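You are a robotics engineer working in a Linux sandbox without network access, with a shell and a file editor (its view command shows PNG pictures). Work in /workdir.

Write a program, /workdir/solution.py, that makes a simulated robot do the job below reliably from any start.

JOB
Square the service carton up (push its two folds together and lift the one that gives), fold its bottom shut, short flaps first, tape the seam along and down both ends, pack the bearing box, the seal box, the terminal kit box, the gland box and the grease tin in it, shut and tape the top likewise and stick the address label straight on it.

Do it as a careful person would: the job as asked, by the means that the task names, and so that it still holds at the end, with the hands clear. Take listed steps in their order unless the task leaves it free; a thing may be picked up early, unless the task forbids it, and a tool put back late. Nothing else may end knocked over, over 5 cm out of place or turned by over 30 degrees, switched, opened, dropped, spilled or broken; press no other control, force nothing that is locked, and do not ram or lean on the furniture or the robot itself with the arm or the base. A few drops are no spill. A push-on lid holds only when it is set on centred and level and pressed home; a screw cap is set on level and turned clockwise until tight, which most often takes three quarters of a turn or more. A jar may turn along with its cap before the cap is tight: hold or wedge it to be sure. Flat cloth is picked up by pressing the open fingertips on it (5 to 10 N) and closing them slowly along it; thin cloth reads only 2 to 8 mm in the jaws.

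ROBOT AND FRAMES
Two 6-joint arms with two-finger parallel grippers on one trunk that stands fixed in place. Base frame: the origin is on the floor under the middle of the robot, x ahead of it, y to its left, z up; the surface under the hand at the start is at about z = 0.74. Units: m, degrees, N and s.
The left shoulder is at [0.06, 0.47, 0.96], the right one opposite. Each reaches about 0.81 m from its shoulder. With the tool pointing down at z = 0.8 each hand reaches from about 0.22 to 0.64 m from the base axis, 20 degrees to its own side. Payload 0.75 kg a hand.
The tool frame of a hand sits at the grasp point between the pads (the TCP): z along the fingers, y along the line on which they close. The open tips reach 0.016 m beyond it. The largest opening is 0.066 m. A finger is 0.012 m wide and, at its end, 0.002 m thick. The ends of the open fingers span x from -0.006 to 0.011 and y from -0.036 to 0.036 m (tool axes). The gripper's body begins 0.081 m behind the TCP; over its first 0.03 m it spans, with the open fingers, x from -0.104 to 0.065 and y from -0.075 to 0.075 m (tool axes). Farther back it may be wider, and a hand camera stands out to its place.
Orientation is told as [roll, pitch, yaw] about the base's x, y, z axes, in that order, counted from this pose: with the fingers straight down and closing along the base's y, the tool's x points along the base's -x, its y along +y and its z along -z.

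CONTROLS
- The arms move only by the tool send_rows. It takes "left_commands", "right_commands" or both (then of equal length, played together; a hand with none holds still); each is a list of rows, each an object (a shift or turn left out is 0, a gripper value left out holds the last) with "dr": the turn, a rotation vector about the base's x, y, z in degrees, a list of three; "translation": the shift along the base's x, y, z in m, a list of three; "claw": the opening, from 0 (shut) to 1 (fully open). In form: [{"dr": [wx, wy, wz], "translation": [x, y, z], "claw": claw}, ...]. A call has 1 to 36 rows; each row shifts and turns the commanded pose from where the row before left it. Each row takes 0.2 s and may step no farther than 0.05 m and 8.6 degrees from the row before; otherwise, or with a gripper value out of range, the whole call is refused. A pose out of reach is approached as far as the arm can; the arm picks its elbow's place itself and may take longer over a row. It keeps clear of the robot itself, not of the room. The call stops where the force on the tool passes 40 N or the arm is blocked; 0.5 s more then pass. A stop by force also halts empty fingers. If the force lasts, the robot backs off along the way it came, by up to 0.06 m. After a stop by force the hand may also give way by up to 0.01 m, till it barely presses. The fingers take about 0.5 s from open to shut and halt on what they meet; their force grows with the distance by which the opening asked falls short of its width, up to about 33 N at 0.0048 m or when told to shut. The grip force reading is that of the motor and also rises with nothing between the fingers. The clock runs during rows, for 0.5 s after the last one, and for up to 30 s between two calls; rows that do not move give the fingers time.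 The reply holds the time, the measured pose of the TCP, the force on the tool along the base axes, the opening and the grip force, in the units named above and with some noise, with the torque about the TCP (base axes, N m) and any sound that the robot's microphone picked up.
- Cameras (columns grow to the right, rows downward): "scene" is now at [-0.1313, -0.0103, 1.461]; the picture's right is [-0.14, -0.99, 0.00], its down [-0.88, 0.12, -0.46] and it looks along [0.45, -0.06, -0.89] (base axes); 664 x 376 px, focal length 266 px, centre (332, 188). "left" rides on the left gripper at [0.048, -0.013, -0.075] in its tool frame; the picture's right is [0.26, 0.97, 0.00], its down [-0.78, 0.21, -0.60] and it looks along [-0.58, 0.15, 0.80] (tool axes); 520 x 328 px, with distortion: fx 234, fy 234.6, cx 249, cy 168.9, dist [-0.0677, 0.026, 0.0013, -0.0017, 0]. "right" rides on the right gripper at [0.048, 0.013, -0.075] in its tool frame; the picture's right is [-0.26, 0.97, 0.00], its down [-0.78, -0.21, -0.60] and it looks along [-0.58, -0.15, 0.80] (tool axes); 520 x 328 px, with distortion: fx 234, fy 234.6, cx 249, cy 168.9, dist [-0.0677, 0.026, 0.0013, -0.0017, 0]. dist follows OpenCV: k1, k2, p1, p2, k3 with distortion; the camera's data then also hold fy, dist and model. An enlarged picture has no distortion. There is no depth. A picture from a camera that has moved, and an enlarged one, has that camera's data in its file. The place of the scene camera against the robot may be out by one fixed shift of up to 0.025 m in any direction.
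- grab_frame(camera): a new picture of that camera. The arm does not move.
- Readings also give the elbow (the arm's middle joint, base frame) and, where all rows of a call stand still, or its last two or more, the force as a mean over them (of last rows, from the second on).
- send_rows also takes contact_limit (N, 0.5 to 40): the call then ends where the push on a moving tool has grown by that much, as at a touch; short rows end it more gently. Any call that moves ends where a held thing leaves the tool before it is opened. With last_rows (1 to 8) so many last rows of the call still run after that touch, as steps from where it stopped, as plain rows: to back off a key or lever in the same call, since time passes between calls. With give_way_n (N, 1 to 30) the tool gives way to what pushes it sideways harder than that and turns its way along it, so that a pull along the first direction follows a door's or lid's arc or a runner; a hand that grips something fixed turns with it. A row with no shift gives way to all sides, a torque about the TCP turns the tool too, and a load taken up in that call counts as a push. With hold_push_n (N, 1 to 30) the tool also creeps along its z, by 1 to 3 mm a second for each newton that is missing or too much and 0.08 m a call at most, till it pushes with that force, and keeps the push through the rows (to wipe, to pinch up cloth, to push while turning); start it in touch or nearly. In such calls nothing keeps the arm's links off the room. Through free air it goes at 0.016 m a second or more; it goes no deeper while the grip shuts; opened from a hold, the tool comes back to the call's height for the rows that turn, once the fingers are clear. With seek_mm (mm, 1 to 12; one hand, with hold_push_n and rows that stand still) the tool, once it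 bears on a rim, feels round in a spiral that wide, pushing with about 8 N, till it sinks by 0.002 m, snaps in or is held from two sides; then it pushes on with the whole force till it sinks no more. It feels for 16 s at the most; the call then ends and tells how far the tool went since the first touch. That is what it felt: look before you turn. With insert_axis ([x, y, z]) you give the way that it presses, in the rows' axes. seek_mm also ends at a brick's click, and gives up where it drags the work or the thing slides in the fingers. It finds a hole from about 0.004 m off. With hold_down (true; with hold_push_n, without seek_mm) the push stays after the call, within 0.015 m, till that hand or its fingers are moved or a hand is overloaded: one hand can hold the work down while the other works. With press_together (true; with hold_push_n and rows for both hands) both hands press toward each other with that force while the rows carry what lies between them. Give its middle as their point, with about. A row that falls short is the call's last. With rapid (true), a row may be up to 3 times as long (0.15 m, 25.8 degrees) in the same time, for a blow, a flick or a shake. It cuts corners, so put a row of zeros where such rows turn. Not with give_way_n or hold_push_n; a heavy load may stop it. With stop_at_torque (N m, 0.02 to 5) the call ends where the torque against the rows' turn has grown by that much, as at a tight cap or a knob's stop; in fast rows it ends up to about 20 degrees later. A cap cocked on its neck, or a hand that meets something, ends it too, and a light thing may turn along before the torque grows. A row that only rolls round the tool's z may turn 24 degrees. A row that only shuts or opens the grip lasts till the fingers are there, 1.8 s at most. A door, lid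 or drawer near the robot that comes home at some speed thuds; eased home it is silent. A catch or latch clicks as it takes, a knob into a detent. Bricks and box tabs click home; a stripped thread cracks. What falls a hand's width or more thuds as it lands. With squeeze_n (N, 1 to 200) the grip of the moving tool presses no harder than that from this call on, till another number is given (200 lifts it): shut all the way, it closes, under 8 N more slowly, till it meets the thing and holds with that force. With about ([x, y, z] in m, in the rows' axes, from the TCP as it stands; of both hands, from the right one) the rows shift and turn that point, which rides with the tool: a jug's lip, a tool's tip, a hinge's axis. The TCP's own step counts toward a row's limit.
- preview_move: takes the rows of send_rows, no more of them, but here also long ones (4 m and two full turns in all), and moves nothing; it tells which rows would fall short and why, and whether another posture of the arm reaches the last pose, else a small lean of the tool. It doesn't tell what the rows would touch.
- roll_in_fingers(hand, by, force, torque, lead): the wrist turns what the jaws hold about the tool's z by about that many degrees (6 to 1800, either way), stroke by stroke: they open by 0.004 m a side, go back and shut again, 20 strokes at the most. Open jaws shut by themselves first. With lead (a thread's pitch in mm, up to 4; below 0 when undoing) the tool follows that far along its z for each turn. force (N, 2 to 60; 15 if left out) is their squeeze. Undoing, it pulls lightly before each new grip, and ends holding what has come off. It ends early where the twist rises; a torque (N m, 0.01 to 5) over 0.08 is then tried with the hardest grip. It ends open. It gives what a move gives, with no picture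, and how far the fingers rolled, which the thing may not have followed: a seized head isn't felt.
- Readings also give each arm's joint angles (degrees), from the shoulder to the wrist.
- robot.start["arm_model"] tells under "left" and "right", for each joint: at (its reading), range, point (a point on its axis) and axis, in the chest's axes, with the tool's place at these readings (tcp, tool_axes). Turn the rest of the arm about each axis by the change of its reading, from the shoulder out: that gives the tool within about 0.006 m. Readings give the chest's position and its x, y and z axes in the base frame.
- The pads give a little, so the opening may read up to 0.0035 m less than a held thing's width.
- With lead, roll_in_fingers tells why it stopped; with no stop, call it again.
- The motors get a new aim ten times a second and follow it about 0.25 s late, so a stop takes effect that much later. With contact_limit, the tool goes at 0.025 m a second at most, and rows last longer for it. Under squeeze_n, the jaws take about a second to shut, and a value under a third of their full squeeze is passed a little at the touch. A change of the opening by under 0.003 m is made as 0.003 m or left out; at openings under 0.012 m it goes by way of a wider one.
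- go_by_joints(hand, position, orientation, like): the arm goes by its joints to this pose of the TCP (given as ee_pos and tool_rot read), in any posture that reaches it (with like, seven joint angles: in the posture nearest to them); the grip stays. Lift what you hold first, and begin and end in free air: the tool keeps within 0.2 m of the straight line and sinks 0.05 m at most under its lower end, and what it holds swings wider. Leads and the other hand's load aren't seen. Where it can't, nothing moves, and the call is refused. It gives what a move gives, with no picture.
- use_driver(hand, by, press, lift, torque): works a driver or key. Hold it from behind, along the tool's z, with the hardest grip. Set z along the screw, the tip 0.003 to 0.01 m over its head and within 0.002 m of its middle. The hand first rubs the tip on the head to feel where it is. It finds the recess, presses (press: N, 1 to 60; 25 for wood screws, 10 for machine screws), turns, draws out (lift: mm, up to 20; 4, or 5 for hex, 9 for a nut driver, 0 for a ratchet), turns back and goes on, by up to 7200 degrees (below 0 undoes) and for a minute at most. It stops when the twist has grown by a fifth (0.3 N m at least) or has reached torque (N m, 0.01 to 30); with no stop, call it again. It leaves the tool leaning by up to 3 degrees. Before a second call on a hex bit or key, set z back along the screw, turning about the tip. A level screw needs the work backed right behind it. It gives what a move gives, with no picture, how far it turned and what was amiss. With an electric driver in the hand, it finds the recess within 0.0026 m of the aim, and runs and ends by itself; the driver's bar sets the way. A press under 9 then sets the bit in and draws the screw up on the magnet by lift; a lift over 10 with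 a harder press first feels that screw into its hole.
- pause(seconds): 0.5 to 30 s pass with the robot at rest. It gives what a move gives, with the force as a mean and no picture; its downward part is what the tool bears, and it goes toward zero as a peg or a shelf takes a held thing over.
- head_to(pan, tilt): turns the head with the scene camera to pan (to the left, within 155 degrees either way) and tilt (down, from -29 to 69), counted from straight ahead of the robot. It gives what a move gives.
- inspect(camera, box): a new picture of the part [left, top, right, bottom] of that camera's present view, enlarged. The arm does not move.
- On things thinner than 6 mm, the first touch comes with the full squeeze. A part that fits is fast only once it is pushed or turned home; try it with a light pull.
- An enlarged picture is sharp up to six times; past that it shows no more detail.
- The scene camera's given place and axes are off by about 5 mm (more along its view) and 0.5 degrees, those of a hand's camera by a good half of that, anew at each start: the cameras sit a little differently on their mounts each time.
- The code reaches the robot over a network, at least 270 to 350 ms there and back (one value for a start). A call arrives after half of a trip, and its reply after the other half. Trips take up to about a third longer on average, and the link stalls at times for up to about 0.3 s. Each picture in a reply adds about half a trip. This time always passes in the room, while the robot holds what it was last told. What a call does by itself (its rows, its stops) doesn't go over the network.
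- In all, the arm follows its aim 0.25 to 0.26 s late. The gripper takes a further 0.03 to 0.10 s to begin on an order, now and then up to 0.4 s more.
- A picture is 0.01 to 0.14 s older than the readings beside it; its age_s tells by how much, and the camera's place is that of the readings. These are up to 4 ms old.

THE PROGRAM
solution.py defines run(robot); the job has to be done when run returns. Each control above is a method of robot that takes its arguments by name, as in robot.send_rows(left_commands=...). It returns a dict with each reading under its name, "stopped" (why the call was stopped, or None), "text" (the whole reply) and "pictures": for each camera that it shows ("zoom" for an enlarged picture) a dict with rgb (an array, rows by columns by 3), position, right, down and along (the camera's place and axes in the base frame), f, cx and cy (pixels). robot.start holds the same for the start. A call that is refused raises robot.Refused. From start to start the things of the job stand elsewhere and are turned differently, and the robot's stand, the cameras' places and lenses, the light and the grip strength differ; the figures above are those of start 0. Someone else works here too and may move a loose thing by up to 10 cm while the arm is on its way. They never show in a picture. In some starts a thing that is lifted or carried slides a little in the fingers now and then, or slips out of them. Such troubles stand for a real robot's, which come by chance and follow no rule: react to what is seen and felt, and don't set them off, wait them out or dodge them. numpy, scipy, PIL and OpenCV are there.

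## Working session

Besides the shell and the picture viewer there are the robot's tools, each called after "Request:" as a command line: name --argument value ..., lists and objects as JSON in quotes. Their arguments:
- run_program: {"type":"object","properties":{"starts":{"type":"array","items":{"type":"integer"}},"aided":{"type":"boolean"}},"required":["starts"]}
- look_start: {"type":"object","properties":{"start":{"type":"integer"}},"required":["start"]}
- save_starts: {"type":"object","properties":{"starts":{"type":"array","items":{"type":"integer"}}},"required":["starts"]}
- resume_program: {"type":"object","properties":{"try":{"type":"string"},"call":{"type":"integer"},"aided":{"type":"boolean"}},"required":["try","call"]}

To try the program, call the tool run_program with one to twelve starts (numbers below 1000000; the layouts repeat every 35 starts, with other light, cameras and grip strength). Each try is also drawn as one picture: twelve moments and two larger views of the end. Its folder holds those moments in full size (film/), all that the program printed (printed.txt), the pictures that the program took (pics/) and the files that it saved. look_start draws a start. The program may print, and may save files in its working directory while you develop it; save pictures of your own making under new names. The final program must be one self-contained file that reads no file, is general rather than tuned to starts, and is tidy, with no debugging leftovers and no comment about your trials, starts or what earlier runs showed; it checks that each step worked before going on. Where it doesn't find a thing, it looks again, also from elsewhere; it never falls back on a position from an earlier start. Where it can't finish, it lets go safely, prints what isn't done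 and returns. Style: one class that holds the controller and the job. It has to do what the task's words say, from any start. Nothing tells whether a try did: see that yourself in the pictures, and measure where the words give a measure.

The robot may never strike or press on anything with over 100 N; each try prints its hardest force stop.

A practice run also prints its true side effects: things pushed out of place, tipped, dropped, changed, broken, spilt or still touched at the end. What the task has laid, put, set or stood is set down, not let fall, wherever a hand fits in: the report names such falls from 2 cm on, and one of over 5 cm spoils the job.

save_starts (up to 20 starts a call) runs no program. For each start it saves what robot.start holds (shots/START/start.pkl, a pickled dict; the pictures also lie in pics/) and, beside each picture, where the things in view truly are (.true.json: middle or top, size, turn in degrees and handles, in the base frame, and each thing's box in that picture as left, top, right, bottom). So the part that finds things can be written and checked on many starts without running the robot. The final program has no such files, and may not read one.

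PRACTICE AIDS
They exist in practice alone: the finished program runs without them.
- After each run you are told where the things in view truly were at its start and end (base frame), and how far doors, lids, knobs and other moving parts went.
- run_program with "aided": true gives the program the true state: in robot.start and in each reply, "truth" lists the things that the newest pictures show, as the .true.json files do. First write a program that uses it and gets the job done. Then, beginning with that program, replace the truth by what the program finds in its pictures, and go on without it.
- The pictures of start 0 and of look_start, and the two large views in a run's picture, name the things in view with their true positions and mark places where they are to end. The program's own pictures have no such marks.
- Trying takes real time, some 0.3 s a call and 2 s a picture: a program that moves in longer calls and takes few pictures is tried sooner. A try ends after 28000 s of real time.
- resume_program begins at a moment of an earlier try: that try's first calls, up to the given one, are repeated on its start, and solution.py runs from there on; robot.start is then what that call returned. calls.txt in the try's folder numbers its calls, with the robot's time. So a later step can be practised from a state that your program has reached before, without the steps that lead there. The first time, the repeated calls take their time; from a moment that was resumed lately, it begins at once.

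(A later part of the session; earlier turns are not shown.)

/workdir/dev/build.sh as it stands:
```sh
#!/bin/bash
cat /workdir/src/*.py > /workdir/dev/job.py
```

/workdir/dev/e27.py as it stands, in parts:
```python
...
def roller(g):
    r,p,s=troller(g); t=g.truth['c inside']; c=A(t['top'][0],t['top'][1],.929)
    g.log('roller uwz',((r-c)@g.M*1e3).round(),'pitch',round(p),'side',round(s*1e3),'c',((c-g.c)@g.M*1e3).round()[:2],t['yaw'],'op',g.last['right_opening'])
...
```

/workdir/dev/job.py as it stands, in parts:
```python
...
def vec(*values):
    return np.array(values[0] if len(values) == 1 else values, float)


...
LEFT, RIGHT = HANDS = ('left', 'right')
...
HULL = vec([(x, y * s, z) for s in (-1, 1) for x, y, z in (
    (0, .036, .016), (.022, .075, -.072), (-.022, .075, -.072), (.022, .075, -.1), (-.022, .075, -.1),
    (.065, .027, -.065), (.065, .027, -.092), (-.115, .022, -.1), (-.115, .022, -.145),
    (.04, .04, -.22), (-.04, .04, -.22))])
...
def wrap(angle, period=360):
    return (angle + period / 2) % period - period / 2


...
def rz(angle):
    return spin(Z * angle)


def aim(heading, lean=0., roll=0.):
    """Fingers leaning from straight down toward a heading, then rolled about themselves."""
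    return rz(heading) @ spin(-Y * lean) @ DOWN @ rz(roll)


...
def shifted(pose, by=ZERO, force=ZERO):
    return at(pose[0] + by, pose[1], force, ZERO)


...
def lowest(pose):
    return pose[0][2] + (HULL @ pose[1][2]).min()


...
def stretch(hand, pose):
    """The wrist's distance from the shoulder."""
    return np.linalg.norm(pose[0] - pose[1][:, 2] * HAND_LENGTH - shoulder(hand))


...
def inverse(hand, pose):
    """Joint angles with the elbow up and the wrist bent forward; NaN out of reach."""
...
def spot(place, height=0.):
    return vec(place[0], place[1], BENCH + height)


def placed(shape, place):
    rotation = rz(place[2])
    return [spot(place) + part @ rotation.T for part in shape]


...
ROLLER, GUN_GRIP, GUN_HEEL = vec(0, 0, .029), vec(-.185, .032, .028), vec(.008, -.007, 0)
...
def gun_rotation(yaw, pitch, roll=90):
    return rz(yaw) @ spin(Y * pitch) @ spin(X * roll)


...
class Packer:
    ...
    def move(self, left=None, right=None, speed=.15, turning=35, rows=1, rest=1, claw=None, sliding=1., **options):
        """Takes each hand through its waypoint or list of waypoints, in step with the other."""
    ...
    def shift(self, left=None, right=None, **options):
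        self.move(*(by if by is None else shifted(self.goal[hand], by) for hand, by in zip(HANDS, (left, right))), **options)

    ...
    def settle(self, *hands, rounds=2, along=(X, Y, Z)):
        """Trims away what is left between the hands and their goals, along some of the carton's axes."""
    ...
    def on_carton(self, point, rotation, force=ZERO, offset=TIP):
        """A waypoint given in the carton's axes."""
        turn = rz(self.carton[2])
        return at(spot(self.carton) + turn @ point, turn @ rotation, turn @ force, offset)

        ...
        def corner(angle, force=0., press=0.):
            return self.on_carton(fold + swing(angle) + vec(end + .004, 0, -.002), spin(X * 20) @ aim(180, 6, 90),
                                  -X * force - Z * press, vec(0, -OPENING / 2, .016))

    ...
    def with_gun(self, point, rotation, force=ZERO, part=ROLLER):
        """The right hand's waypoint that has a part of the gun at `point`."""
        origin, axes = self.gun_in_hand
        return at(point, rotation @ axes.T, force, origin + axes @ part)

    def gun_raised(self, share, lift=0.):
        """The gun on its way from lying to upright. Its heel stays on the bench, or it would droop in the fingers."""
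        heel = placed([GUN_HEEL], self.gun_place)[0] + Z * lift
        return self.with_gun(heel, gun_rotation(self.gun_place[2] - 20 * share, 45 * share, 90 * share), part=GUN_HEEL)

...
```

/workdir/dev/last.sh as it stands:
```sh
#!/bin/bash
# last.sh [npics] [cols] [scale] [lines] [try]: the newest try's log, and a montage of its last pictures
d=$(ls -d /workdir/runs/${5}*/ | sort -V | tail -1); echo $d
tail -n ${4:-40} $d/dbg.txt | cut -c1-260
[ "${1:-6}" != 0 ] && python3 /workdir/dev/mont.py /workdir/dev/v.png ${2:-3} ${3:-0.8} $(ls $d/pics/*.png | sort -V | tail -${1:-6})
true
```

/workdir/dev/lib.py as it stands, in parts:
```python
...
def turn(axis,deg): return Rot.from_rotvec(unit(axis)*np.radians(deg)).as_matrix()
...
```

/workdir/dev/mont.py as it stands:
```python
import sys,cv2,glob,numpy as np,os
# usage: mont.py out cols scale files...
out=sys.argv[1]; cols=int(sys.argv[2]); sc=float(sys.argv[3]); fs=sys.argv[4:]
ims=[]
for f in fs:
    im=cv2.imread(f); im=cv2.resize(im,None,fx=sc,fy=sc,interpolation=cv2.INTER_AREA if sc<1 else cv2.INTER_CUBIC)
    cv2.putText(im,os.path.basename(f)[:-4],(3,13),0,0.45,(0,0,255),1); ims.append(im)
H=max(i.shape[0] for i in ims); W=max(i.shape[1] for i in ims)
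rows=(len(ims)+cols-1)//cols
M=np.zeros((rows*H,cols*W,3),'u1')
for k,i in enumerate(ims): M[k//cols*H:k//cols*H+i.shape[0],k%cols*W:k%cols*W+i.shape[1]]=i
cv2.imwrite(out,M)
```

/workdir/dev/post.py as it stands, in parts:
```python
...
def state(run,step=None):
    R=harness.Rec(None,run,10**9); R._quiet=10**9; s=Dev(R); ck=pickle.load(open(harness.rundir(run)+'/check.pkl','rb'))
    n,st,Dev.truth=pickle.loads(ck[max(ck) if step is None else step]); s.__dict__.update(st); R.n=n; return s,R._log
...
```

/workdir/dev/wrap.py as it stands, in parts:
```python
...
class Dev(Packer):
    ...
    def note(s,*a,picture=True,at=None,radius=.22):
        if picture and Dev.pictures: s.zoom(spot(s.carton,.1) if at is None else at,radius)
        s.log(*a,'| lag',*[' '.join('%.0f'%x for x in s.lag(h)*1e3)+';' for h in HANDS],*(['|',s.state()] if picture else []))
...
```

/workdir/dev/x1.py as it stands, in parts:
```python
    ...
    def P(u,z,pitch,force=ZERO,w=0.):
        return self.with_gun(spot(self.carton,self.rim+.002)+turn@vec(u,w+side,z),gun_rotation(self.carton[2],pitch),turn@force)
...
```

View /workdir/dev/v.png

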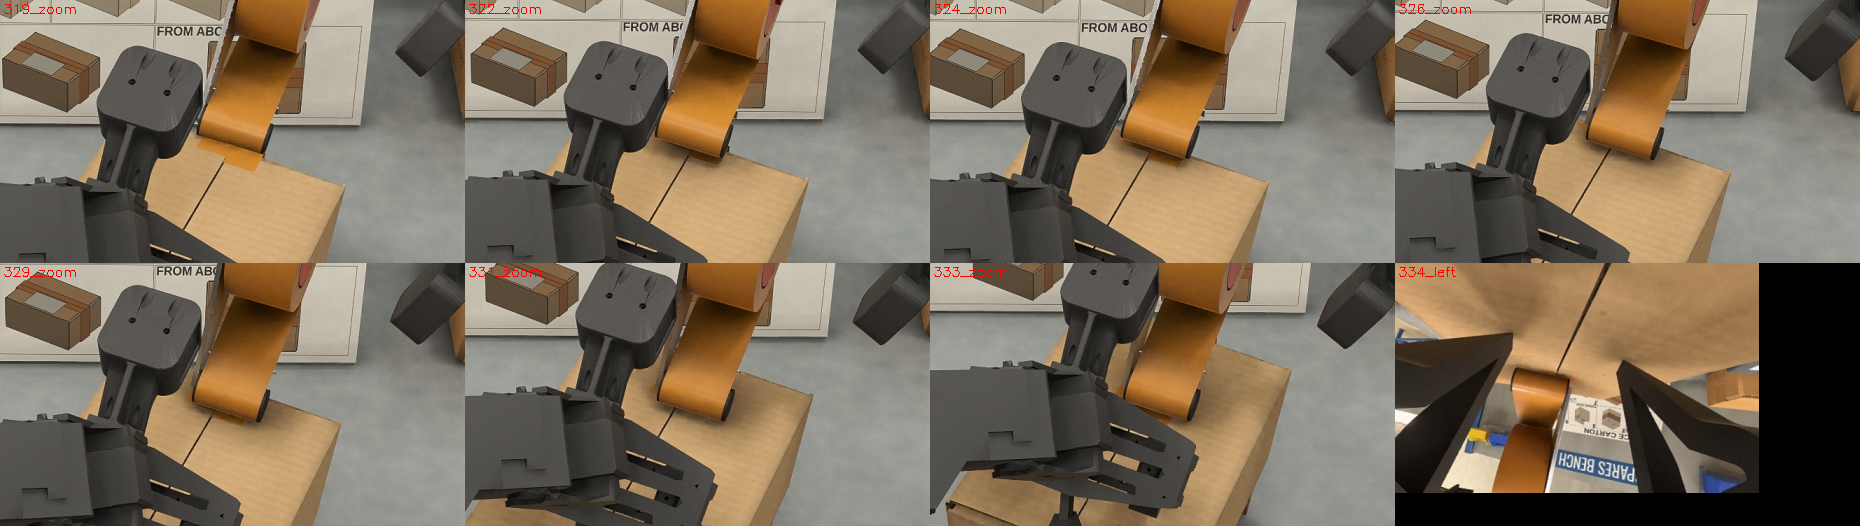

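```bash
cd /workdir
cat >> dev/x1.py <<'EOF'
    self.shift(left=Z*.025)
    side_hold=lambda h,f=0: self.on_carton(vec(0,.058+side,self.rim+.002+h),aim(-90,45),-Z*f)
    self.move([shifted(self.goal[LEFT],turn@vec(-.04,.09,.03)),side_hold(.04)],claw=1); self.move(side_hold(.01)); self.move(side_hold(0,12),rows=4); self.note('side')
    for u,p in ((.01,85),(-.02,70),(-.05,58),(-.08,46),(-.105,35),(-.12,30)):
        self.move(right=P(u,.012,p,-Z*5.5),speed=.03,rows=3,turning=15); self.settle(RIGHT,rounds=1,along=(Y,)); self.roller('top',u)
    self.trim[RIGHT]=np.zeros(6)
    self.move(right=[P(-.128,.014,28),P(-.143,.008,25),P(-.143,-.004,25)],speed=.03); self.settle(RIGHT); self.roller('corner')
    for z in (-.004,-.02,-.04,-.055):
        self.move(right=P(-.136,z,25,X*6),speed=.03,rows=3); self.settle(RIGHT,rounds=1,along=(Y,Z)); self.roller('down',z)
    for p in (35,45,52,58,64):
        self.move(right=P(-.136,-.055,p,X*4),turning=15,rows=3); self.roller('tilt',p)
    self.move(right=P(-.17,-.05,55),speed=.03); self.roller('away')
EOF
python3 dev/go.py 069 8 -x dev/x1.py
```

```text
(286, 'end of log')
resume 069_start21 286
```

Request:
resume_program --try "069_start21" --call 286 --aided true

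```text
start 21: the program ran to its end; ended at 553 s after 15 calls; force stops 0; side effects: sp carton back bottom is still touched; sp gun is still touched; picture: runs/070_start21/film.png
truly, at the start (base frame, m): service carton middle [0.44, 0.035, 0.742], turned -90.0 degrees; bearing box middle [0.418, 0.226, 0.757], turned -71.0 degrees; service carton inside top [0.395, 0.035, 0.828], turned -90.0 degrees; seal box middle [0.474, 0.336, 0.752], turned 170.0 degrees; terminal kit box middle [0.316, 0.41, 0.758], turned 76.0 degrees; gland box middle [0.322, 0.205, 0.756], turned 61.0 degrees; grease tin middle [0.32, -0.32, 0.758], turned -90.0 degrees; address label middle [0.59, 0.28, 0.815], turned -90.0 degrees; service carton front bottom flap middle [0.346, 0.035, 0.742], turned to 0.0 degrees (shut 90.0, open 0.0); service carton left bottom flap middle [0.35, 0.07, 0.749], turned to 0.0 degrees (shut 90.0, open 0.0); service carton back bottom flap middle [0.346, -0.135, 0.752], turned to 0.0 degrees (shut 90.0, open 0.0); service carton left wall middle [0.44, 0.07, 0.749], turned to 2.0 degrees (shut 90.0, open 0.0); service carton back wall middle [0.44, -0.135, 0.752], turned to 178.0 degrees (shut 90.0, open 0.0); label feeder middle [0.616, 0.28, 0.777], turned -90.0 degrees; service carton left top flap middle [0.53, 0.07, 0.749], turned to 0.0 degrees (shut 90.0, open 0.0); service carton front top flap middle [0.534, 0.035, 0.742], turned to 0.0 degrees (shut 90.0, open 0.0)
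truly, at the end (base frame, m): service carton middle [0.292, -0.001, 0.876], turned -52.0 degrees; bearing box middle [0.418, 0.226, 0.757], turned -71.0 degrees; seal box middle [0.474, 0.336, 0.752], turned 170.0 degrees; terminal kit box middle [0.316, 0.41, 0.758], turned 76.0 degrees; gland box middle [0.329, 0.223, 0.756], turned 81.0 degrees; grease tin middle [0.32, -0.32, 0.758], turned -90.0 degrees; address label middle [0.59, 0.28, 0.815], turned -90.0 degrees; service carton right bottom flap middle [0.412, -0.011, 0.922], turned to 91.3 degrees (shut 90.0, open 0.0); service carton back bottom flap middle [0.399, 0.074, 0.927], turned to 90.3 degrees (shut 90.0, open 0.0); red tape gun middle [0.31, -0.04, 1.059], turned -53.0 degrees; service carton right wall middle [0.438, -0.046, 0.876], turned to 87.7 degrees (shut 90.0, open 0.0); service carton front bottom flap middle [0.319, 0.02, 0.953], turned to 52.6 degrees (shut 90.0, open 0.0); service carton left bottom flap middle [0.313, 0.111, 0.922], turned to 91.3 degrees (shut 90.0, open 0.0); service carton front top flap middle [0.293, -0.001, 0.783], turned to 0.9 degrees (shut 90.0, open 0.0); service carton left wall middle [0.288, 0.146, 0.876], turned to 87.7 degrees (shut 90.0, open 0.0); service carton left top flap middle [0.288, 0.146, 0.787], turned to 0.0 degrees (shut 90.0, open 0.0)
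truly, parts that move: service carton front bottom flap turns from 90 (shut) to 0 (open) degrees: 0 at the start, 0 to 90.3 on the way, 52.6 at the end; service carton left bottom flap turns from 90 (shut) to 0 (open) degrees: 0 at the start, 0 to 91.5 on the way, 91.3 at the end; service carton back bottom flap turns from 90 (shut) to 0 (open) degrees: 0 at the start, 0 to 90.3 on the way, 90.3 at the end; service carton left wall turns from 90 (shut) to 0 (open) degrees: 2 at the start, 2 to 87.8 on the way, 87.7 at the end; service carton back wall turns from 90 (shut) to 0 (open) degrees: 178 at the start, 92.3 to 178 on the way, 92.3 at the end; service carton left top flap turns from 90 (shut) to 0 (open) degrees: 0 at the start, 0 to 0 on the way, 0 at the end; service carton front top flap turns from 90 (shut) to 0 (open) degrees: 0 at the start, 0 to 1 on the way, 0.9 at the end; service carton right bottom flap turns from 90 (shut) to 0 (open) degrees: 91.6 at the start, 91.3 to 91.6 on the way, 91.3 at the end
TROUBLE tape the right arm cannot reach [0.256 0.003 1.108]
```

```bash
cd /workdir && dev/last.sh 16 4 0.7 36 | sed 's/bb=90 fb=90//;s/lb=92 rb=92 rw=88//'
```

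```text
/workdir/runs/070_start21/
[291] side | lag 0 3 -3; 7 11 16; | [361m 53m 921m -52 90] bb=90 fb=53 lb=91 rb=91 rw=88
[294] top 10m mine [32m -28m -6m] pitch 83 side -2.7 tilt 2.4 true [111m -102m -18m] pitch 81 [361m 53m 921m -52 90] bb=90 fb=53 lb=91 rb=91 rw=88 lag [-14m 11m 19m] F [-781m -10.2 -4.5]
[296] heard snap
[297] top -20m mine [3m -23m -2m] pitch 67 side -3.1 tilt 2.3 true [88m -146m -7m] pitch 65 [360m 52m 921m -52 90] bb=90 fb=53 lb=91 rb=91 rw=88 lag [-15m 4m 18m] F [826m -10.3 -2.4]
[300] top -50m mine [-58m -20m -8m] pitch 60 side -2.7 tilt 3.0 true [23m -138m -16m] pitch 59 [361m 52m 921m -52 90] bb=90 fb=53 lb=91 rb=91 rw=88 lag [2m 2m 20m] F [-1.6 -8.2 -3.7]
[300] TROUBLE the right arm cannot reach [0.256 0.003 1.108] [981 1005 1023 393 370]
```

View /workdir/dev/v.png

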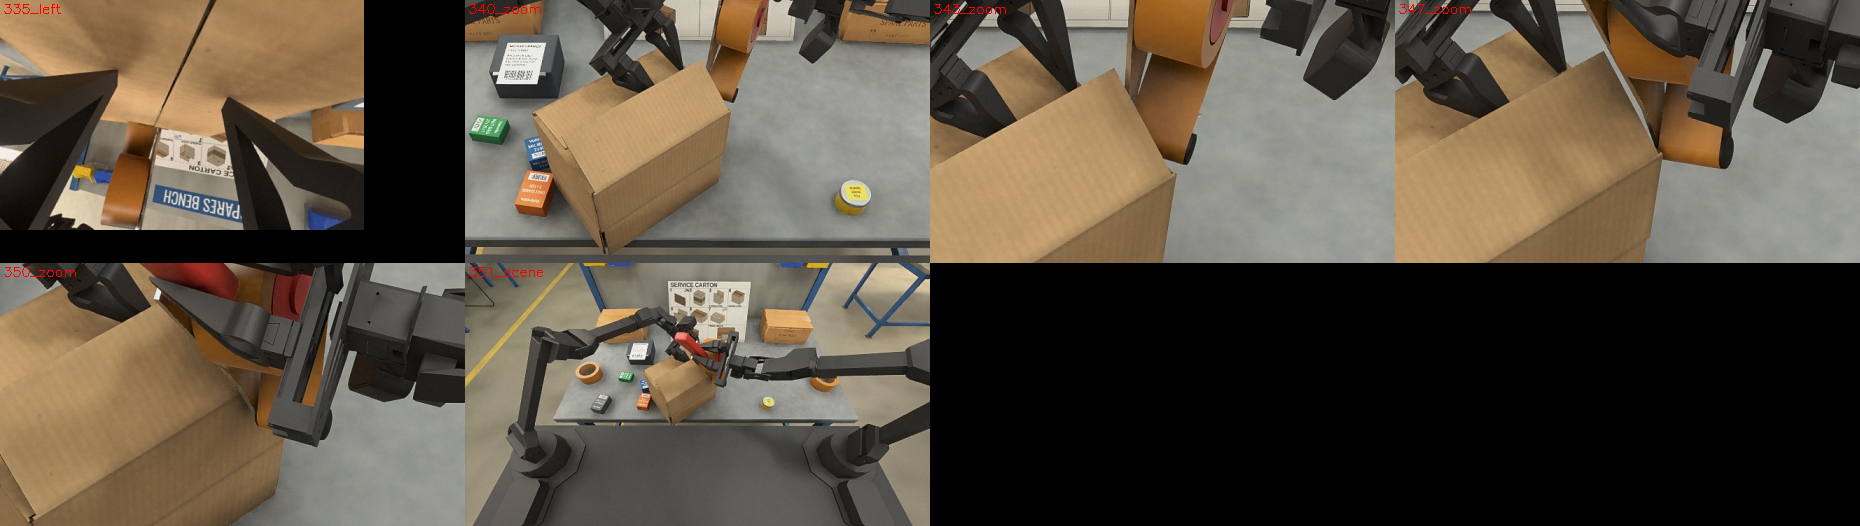

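```bash
cd /workdir/dev
cat > t1.py <<'EOF'
from post import *
s,L=state('069',8); st=L[0][2]
print([(j['range']) for j in st['arm_model']['right']['joints']] if 'joints' in st['arm_model']['right'] else st['arm_model']['right'])
s.error[RIGHT]*=0
def flip(q): return vec(*q[:3],wrap(q[3]+180),-q[4],wrap(q[5]+180))
for site in ((.39,-.05,-25),(.44,-.05,-25)):
  turn=rz(site[2]); print(site)
  for rim in (.187,.104):
    for u,z,p in ((.15,-.06,125),(.138,0,115),(.04,.012,95),(-.05,.012,58),(-.12,.012,30),(-.143,-.004,25),(-.136,-.055,25),(-.136,-.055,64)):
        w=s.with_gun(spot(site,rim+.002)+turn@vec(u,0,z),gun_rotation(site[2],p)); q=inverse(RIGHT,w); print(u,z,p,q.round(),flip(q)[3:].round(),round(stretch(RIGHT,w),3),'low',round(lowest(w),3),(w[0]-w[1][:,2]*.2).round(2))
for sh in (0,.5,1): w=s.gun_raised(sh); q=inverse(RIGHT,w); print(sh,q.round(),flip(q)[3:].round())
EOF
python3 t1.py
```

```text
{'at': [63.26, 34.01, 0.0, 43.24, 0.07, 103.7, 63.01], 'range': [[-175.0, 175.0], [-104.0, 70.0], [0.0, 0.0], [2.0, 178.0], [-175.0, 175.0], [-105.0, 126.0], [-175.0, 175.0]], 'point': [[0.06, -0.47, -0.0481], [0.06, -0.47, 0.0], [0.06, -0.47, 0.0], [0.1577, -0.2761, 0.2154], [0.2455, -0.1018, 0.2595], [0.2893, -0.0147, 0.2816], [0.2885, -0.0162, 0.1768]], 'axis': [[0.0, 0.0, 1.0], [-0.8931, 0.4499, 0.0], [0.0, 0.0, 0.0], [-0.8931, 0.4499, 0.0], [0.4388, 0.8711, 0.2207], [-0.8932, 0.4497, 0.0011], [-0.0084, -0.0142, -0.9999]], 'slides': [False, False, False, False, False, False, False], 'tcp': [0.2877, -0.0176, 0.0819], 'tool_axes': [[-1.0, -0.0037, 0.0077], [-0.0039, 0.9999, -0.0142], [-0.0076, -0.0142, -0.9999]]}
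(0.39, -0.05, -25)
0.15 -0.06 125 [ 13.  45.  72. 113.  60.  90.] [-67. -60. -90.] 0.522 low 0.887 [ 0.57 -0.35  0.99]
0.138 0 115 [ 16.  33.  78. 110.  56.  87.] [-70. -56. -93.] 0.506 low 0.962 [ 0.54 -0.34  1.07]
0.04 0.012 95 [ 31.  12. 104. 122.  46.  56.] [ -58.  -46. -124.] 0.42 low 1.0 [ 0.4  -0.27  1.11]
-0.05 0.012 58 [ 62.  -0. 119. 166.  30. -19.] [-14. -30. 161.] 0.357 low 1.006 [ 0.21 -0.18  1.12]
-0.12 0.012 30 [  87.    9.  118. -150.   39.  -83.] [ 30. -39.  97.] 0.364 low 0.987 [ 0.08 -0.12  1.07]
-0.143 -0.004 25 [  92.   15.  116. -145.   44.  -90.] [ 35. -44.  90.] 0.37 low 0.958 [ 0.05 -0.11  1.04]
-0.136 -0.055 25 [  91.   21.  119. -151.   51.  -83.] [ 29. -51.  97.] 0.359 low 0.907 [ 0.05 -0.11  0.99]
-0.136 -0.055 64 [  74.    8.  123. -172.   42.  -31.] [  8. -42. 149.] 0.339 low 0.94 [ 0.15 -0.16  1.05]
0.15 -0.06 125 [ 13.  55.  72. 117.  64.  81.] [-63. -64. -99.] 0.524 low 0.804 [ 0.57 -0.35  0.91]
0.138 0 115 [ 16.  41.  82. 116.  61.  75.] [ -64.  -61. -105.] 0.495 low 0.879 [ 0.54 -0.34  0.99]
0.04 0.012 95 [ 31.  20. 110. 131.  55.  41.] [ -49.  -55. -139.] 0.397 low 0.917 [ 0.4  -0.27  1.03]
-0.05 0.012 58 [ 62.  10. 125. 170.  46. -25.] [-10. -46. 155.] 0.33 low 0.923 [ 0.21 -0.18  1.03]
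-0.12 0.012 30 [  87.   20.  121. -157.   52.  -74.] [ 23. -52. 106.] 0.348 low 0.904 [ 0.08 -0.12  0.99]
-0.143 -0.004 25 [  92.   26.  118. -151.   56.  -81.] [ 29. -56.  99.] 0.361 low 0.875 [ 0.05 -0.11  0.96]
-0.136 -0.055 25 [  91.   35.  118. -155.   63.  -76.] [ 25. -63. 104.] 0.362 low 0.824 [ 0.05 -0.11  0.91]
-0.136 -0.055 64 [  74.   20.  126. -174.   57.  -29.] [  6. -57. 151.] 0.326 low 0.857 [ 0.15 -0.16  0.97]
(0.44, -0.05, -25)
0.15 -0.06 125 [ 12.  56.  51. 106.  58. 102.] [-74. -58. -78.] 0.57 low 0.887 [ 0.62 -0.35  0.99]
0.138 0 115 [ 14.  43.  59. 104.  55.  97.] [-76. -55. -83.] 0.553 low 0.962 [ 0.59 -0.34  1.07]
0.04 0.012 95 [ 27.  19.  92. 116.  47.  62.] [ -64.  -47. -118.] 0.461 low 1.0 [ 0.45 -0.27  1.11]
-0.05 0.012 58 [ 55.   4. 113. 152.  31.  -7.] [-28. -31. 173.] 0.381 low 1.006 [ 0.26 -0.18  1.12]
-0.12 0.012 30 [  79.   10.  116. -162.   36.  -74.] [ 18. -36. 106.] 0.369 low 0.987 [ 0.13 -0.12  1.07]
-0.143 -0.004 25 [  84.   15.  116. -156.   41.  -83.] [ 24. -41.  97.] 0.371 low 0.958 [ 0.1  -0.11  1.04]
-0.136 -0.055 25 [  83.   21.  118. -161.   49.  -77.] [ 19. -49. 103.] 0.362 low 0.907 [ 0.1  -0.11  0.99]
-0.136 -0.055 64 [ 66.  10. 120. 175.  40. -22.] [ -5. -40. 158.] 0.355 low 0.94 [ 0.2  -0.16  1.05]
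0.15 -0.06 125 [ 12.  65.  50. 111.  60.  94.] [-69. -60. -86.] 0.572 low 0.804 [ 0.62 -0.35  0.91]
0.138 0 115 [ 14.  50.  64. 111.  58.  85.] [-69. -58. -95.] 0.543 low 0.879 [ 0.59 -0.34  0.99]
0.04 0.012 95 [ 27.  26.  98. 125.  54.  48.] [ -55.  -54. -132.] 0.44 low 0.917 [ 0.45 -0.27  1.03]
-0.05 0.012 58 [ 55.  14. 119. 160.  45. -17.] [-20. -45. 163.] 0.355 low 0.923 [ 0.26 -0.18  1.03]
-0.12 0.012 30 [  79.   21.  120. -167.   50.  -68.] [ 13. -50. 112.] 0.354 low 0.904 [ 0.13 -0.12  0.99]
-0.143 -0.004 25 [  84.   27.  118. -161.   54.  -76.] [ 19. -54. 104.] 0.363 low 0.875 [ 0.1  -0.11  0.96]
-0.136 -0.055 25 [  83.   35.  117. -164.   61.  -72.] [ 16. -61. 108.] 0.365 low 0.824 [ 0.1  -0.11  0.91]
-0.136 -0.055 64 [ 66.  22. 122. 176.  55. -23.] [ -4. -55. 157.] 0.343 low 0.857 [ 0.2  -0.16  0.97]
0 [ 11.  27. 114.  -5.  42.   5.] [ 175.  -42. -175.]
0.5 [ -9.  36.  89.  37.  88. -14.] [-143.  -88.  166.]
1 [-20.  45.  93.  79.  99.  -3.] [-101.  -99.  177.]
```

```bash
cd /workdir/dev && cat > t1.py <<'EOF'
from job import *
np.set_printoptions(precision=3,suppress=True,linewidth=200)
def wp(site,rim,u,z,p,lean):
    T=aim(0,lean); G=gun_rotation(site[2],p); c=spot(site,rim+.002)+rz(site[2])@vec(u,0,z)
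    return c+G@(GUN_GRIP-ROLLER),G@T
path=((.155,-.055,115),(.138,-.055,115),(.138,.0,112),(.12,.012,105),(.04,.012,90),(-.02,.012,72),(-.05,.012,60),(-.08,.012,48),(-.12,.012,35),(-.145,-.004,33),(-.136,-.05,35),(-.136,-.05,62),(-.17,-.03,50))
res=[]
for x in (.39,.42):
 for y in (-.08,-.05,-.02):
  for yaw in range(-35,6,5):
   for lean in (-20,-15,-10,0,25,35):
    site=(x,y,yaw); st=0;m=999;q5=999;low=9
    for rim in (.187,.104):
        Q=[]
        for a in path:
            w=wp(site,rim,*a,lean); q=inverse(RIGHT,w); Q.append(q); st=max(st,stretch(RIGHT,w)); P=w[0]+HULL@w[1].T; P=P[P[:,0]<.19]
            if len(P): low=min(low,P[:,2].min())
        Q=np.degrees(np.unwrap(np.radians(Q),axis=0)); m=min(m,175-np.abs(Q[:,[3,5]]).max()); q5=min(q5,Q[:,4].min())
    if st<.565 and m>3 and q5>10: print(site,lean,'stretch %.3f margin %.0f q5 %.0f low %.3f'%(st,m,q5,low))
EOF
python3 t1.py
```

```text
(0.39, -0.08, -15) -20 stretch 0.534 margin 7 q5 62 low 0.831
(0.39, -0.08, -10) -20 stretch 0.558 margin 16 q5 66 low 0.831
(0.39, -0.08, -10) -15 stretch 0.560 margin 11 q5 59 low 0.840
(0.39, -0.08, -10) -10 stretch 0.563 margin 5 q5 52 low 0.845
(0.39, -0.05, -15) -20 stretch 0.543 margin 6 q5 60 low 0.831
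(0.39, -0.02, -15) -20 stretch 0.554 margin 5 q5 58 low 0.831
(0.42, -0.08, -20) -20 stretch 0.538 margin 5 q5 60 low 0.831
(0.42, -0.08, -15) -20 stretch 0.563 margin 13 q5 63 low 0.831
(0.42, -0.08, -15) -15 stretch 0.564 margin 8 q5 57 low 0.840
(0.42, -0.05, -20) -20 stretch 0.546 margin 4 q5 57 low 0.831
```

```bash
cd /workdir/dev && cat > t1.py <<'EOF'
from job import *
np.set_printoptions(precision=3,suppress=True,linewidth=200)
def flip(q): return vec(*q[:3],wrap(q[3]+180),-q[4],wrap(q[5]+180))
def wp(site,rim,u,z,p,lean):
    T=aim(0,lean,180); G=gun_rotation(site[2],p); c=spot(site,rim+.002)+rz(site[2])@vec(u,0,z)
    return c+G@(GUN_GRIP-ROLLER),G@T
path=((.155,-.055,120),(.138,-.055,120),(.138,.0,115),(.12,.012,105),(.04,.012,90),(-.02,.012,72),(-.05,.012,60),(-.08,.012,48),(-.12,.012,35),(-.145,-.004,33),(-.136,-.05,35),(-.136,-.05,62),(-.17,-.03,50))
for x in (.39,.42):
 for y in (-.05,):
  for yaw in (-35,-25,-15):
   for lean in (-15,0):
    site=(x,y,yaw); st=0;m=999;q5=999;low=9;wx=9
    for rim in (.187,.104):
        Q=[]
        for a in path:
            w=wp(site,rim,*a,lean); q=flip(inverse(RIGHT,w)); Q.append(q); st=max(st,stretch(RIGHT,w)); P=w[0]+HULL@w[1].T; P=P[P[:,0]<.19]; wx=min(wx,(w[0]-.2*w[1][:,2])[0])
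            if len(P): low=min(low,P[:,2].min())
        Q=np.degrees(np.unwrap(np.radians(Q),axis=0)); m=min(m,175-np.abs(Q[:,[3,5]]).max()); q5=min(q5,-Q[:,4].max())
    print(site,lean,'stretch %.3f margin %.0f q5 %.0f..%.0f low %.3f wx %.2f'%(st,m,q5,-Q[:,4].min(),low,wx))
# pick and raise
for g,yaw in (((.42,-.41),10),((.49,-.47),20),((.47,-.33),-15),((.38,-.40),0),((.49,-.36),25),((.40,-.35),25)):
    place=vec(*(vec(g)-(rz(yaw)@GUN_GRIP)[:2]),yaw); print(g,yaw)
    for sh in (0,.1,.5,1):
        G=gun_rotation(yaw-20*sh,45*sh,90*sh); p=placed([GUN_HEEL],place)[0]+G@(GUN_GRIP-GUN_HEEL); w=(p,G@aim(0,0,180)); print('  ',sh,flip(inverse(RIGHT,w)).round(),round(stretch(RIGHT,w),3))
EOF
python3 t1.py
```

```text
(0.39, -0.05, -35) -15 stretch 0.446 margin 98 q5 48..72 low 0.840 wx 0.08
(0.39, -0.05, -35) 0 stretch 0.456 margin 75 q5 26..60 low 0.854 wx 0.04
(0.39, -0.05, -25) -15 stretch 0.500 margin 106 q5 50..76 low 0.840 wx 0.09
(0.39, -0.05, -25) 0 stretch 0.514 margin 86 q5 29..63 low 0.854 wx 0.05
(0.39, -0.05, -15) -15 stretch 0.553 margin 92 q5 54..81 low 0.840 wx 0.11
(0.39, -0.05, -15) 0 stretch 0.569 margin 72 q5 33..68 low 0.854 wx 0.07
(0.42, -0.05, -35) -15 stretch 0.475 margin 102 q5 47..71 low 0.840 wx 0.11
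(0.42, -0.05, -35) 0 stretch 0.485 margin 78 q5 25..58 low 0.854 wx 0.07
(0.42, -0.05, -25) -15 stretch 0.529 margin 101 q5 50..75 low 0.840 wx 0.12
(0.42, -0.05, -25) 0 stretch 0.543 margin 80 q5 28..62 low 0.854 wx 0.08
(0.42, -0.05, -15) -15 stretch 0.581 margin 84 q5 55..80 low 0.840 wx 0.14
(0.42, -0.05, -15) 0 stretch 0.598 margin 59 q5 34..67 low 0.854 wx 0.10
(0.42, -0.41) 10
   0 [   9.   25.  117. -180.  -38.   -1.] 0.365
   0.1 [   5.   25.  112. -168.  -48.  -11.] 0.386
   0.5 [ -10.   35.   93. -139.  -85.  -17.] 0.458
   1 [-20.  43.  98. -98. -96.  -7.] 0.44
(0.49, -0.47) 20
   0 [   0.   33.  101. -180.  -46.  -20.] 0.43
   0.1 [  -3.   35.   93. -172.  -60.  -25.] 0.459
   0.5 [ -13.   53.   58. -145. -105.  -15.] 0.557
   1 [ -21.   61.   58. -101. -108.   14.] 0.555
(0.47, -0.33) -15
   0 [  19.   34.  100. -180.  -46.   34.] 0.433
   0.1 [  14.   32.  100. -167.  -49.   23.] 0.434
   0.5 [  -3.   31.   99. -123.  -64.   -2.] 0.435
   1 [-11.  36. 114. -69. -79. -18.] 0.378
(0.38, -0.4) 0
   0 [  12.   21.  126. -180.  -33.   12.] 0.328
   0.1 [   7.   20.  123. -166.  -42.   -2.] 0.342
   0.5 [ -12.   26.  110. -134.  -75.  -18.] 0.395
   1 [-24.  36. 117. -93. -92. -17.] 0.368
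(0.49, -0.36) 25
   0 [  14.   35.   97. -180.  -48.  -11.] 0.444
   0.1 [  11.   37.   90. -171.  -60.  -16.] 0.469
   0.5 [  -0.   52.   59. -141. -100.  -10.] 0.554
   1 [  -9.   58.   65.  -97. -101.   11.] 0.542
(0.4, -0.35) 25
   0 [  19.   25.  118. -180.  -37.   -6.] 0.361
   0.1 [  15.   25.  113. -169.  -49.  -15.] 0.384
   0.5 [   1.   36.   91. -141.  -87.  -19.] 0.464
   1 [  -9.   45.   95. -101.  -99.   -5.] 0.452
```

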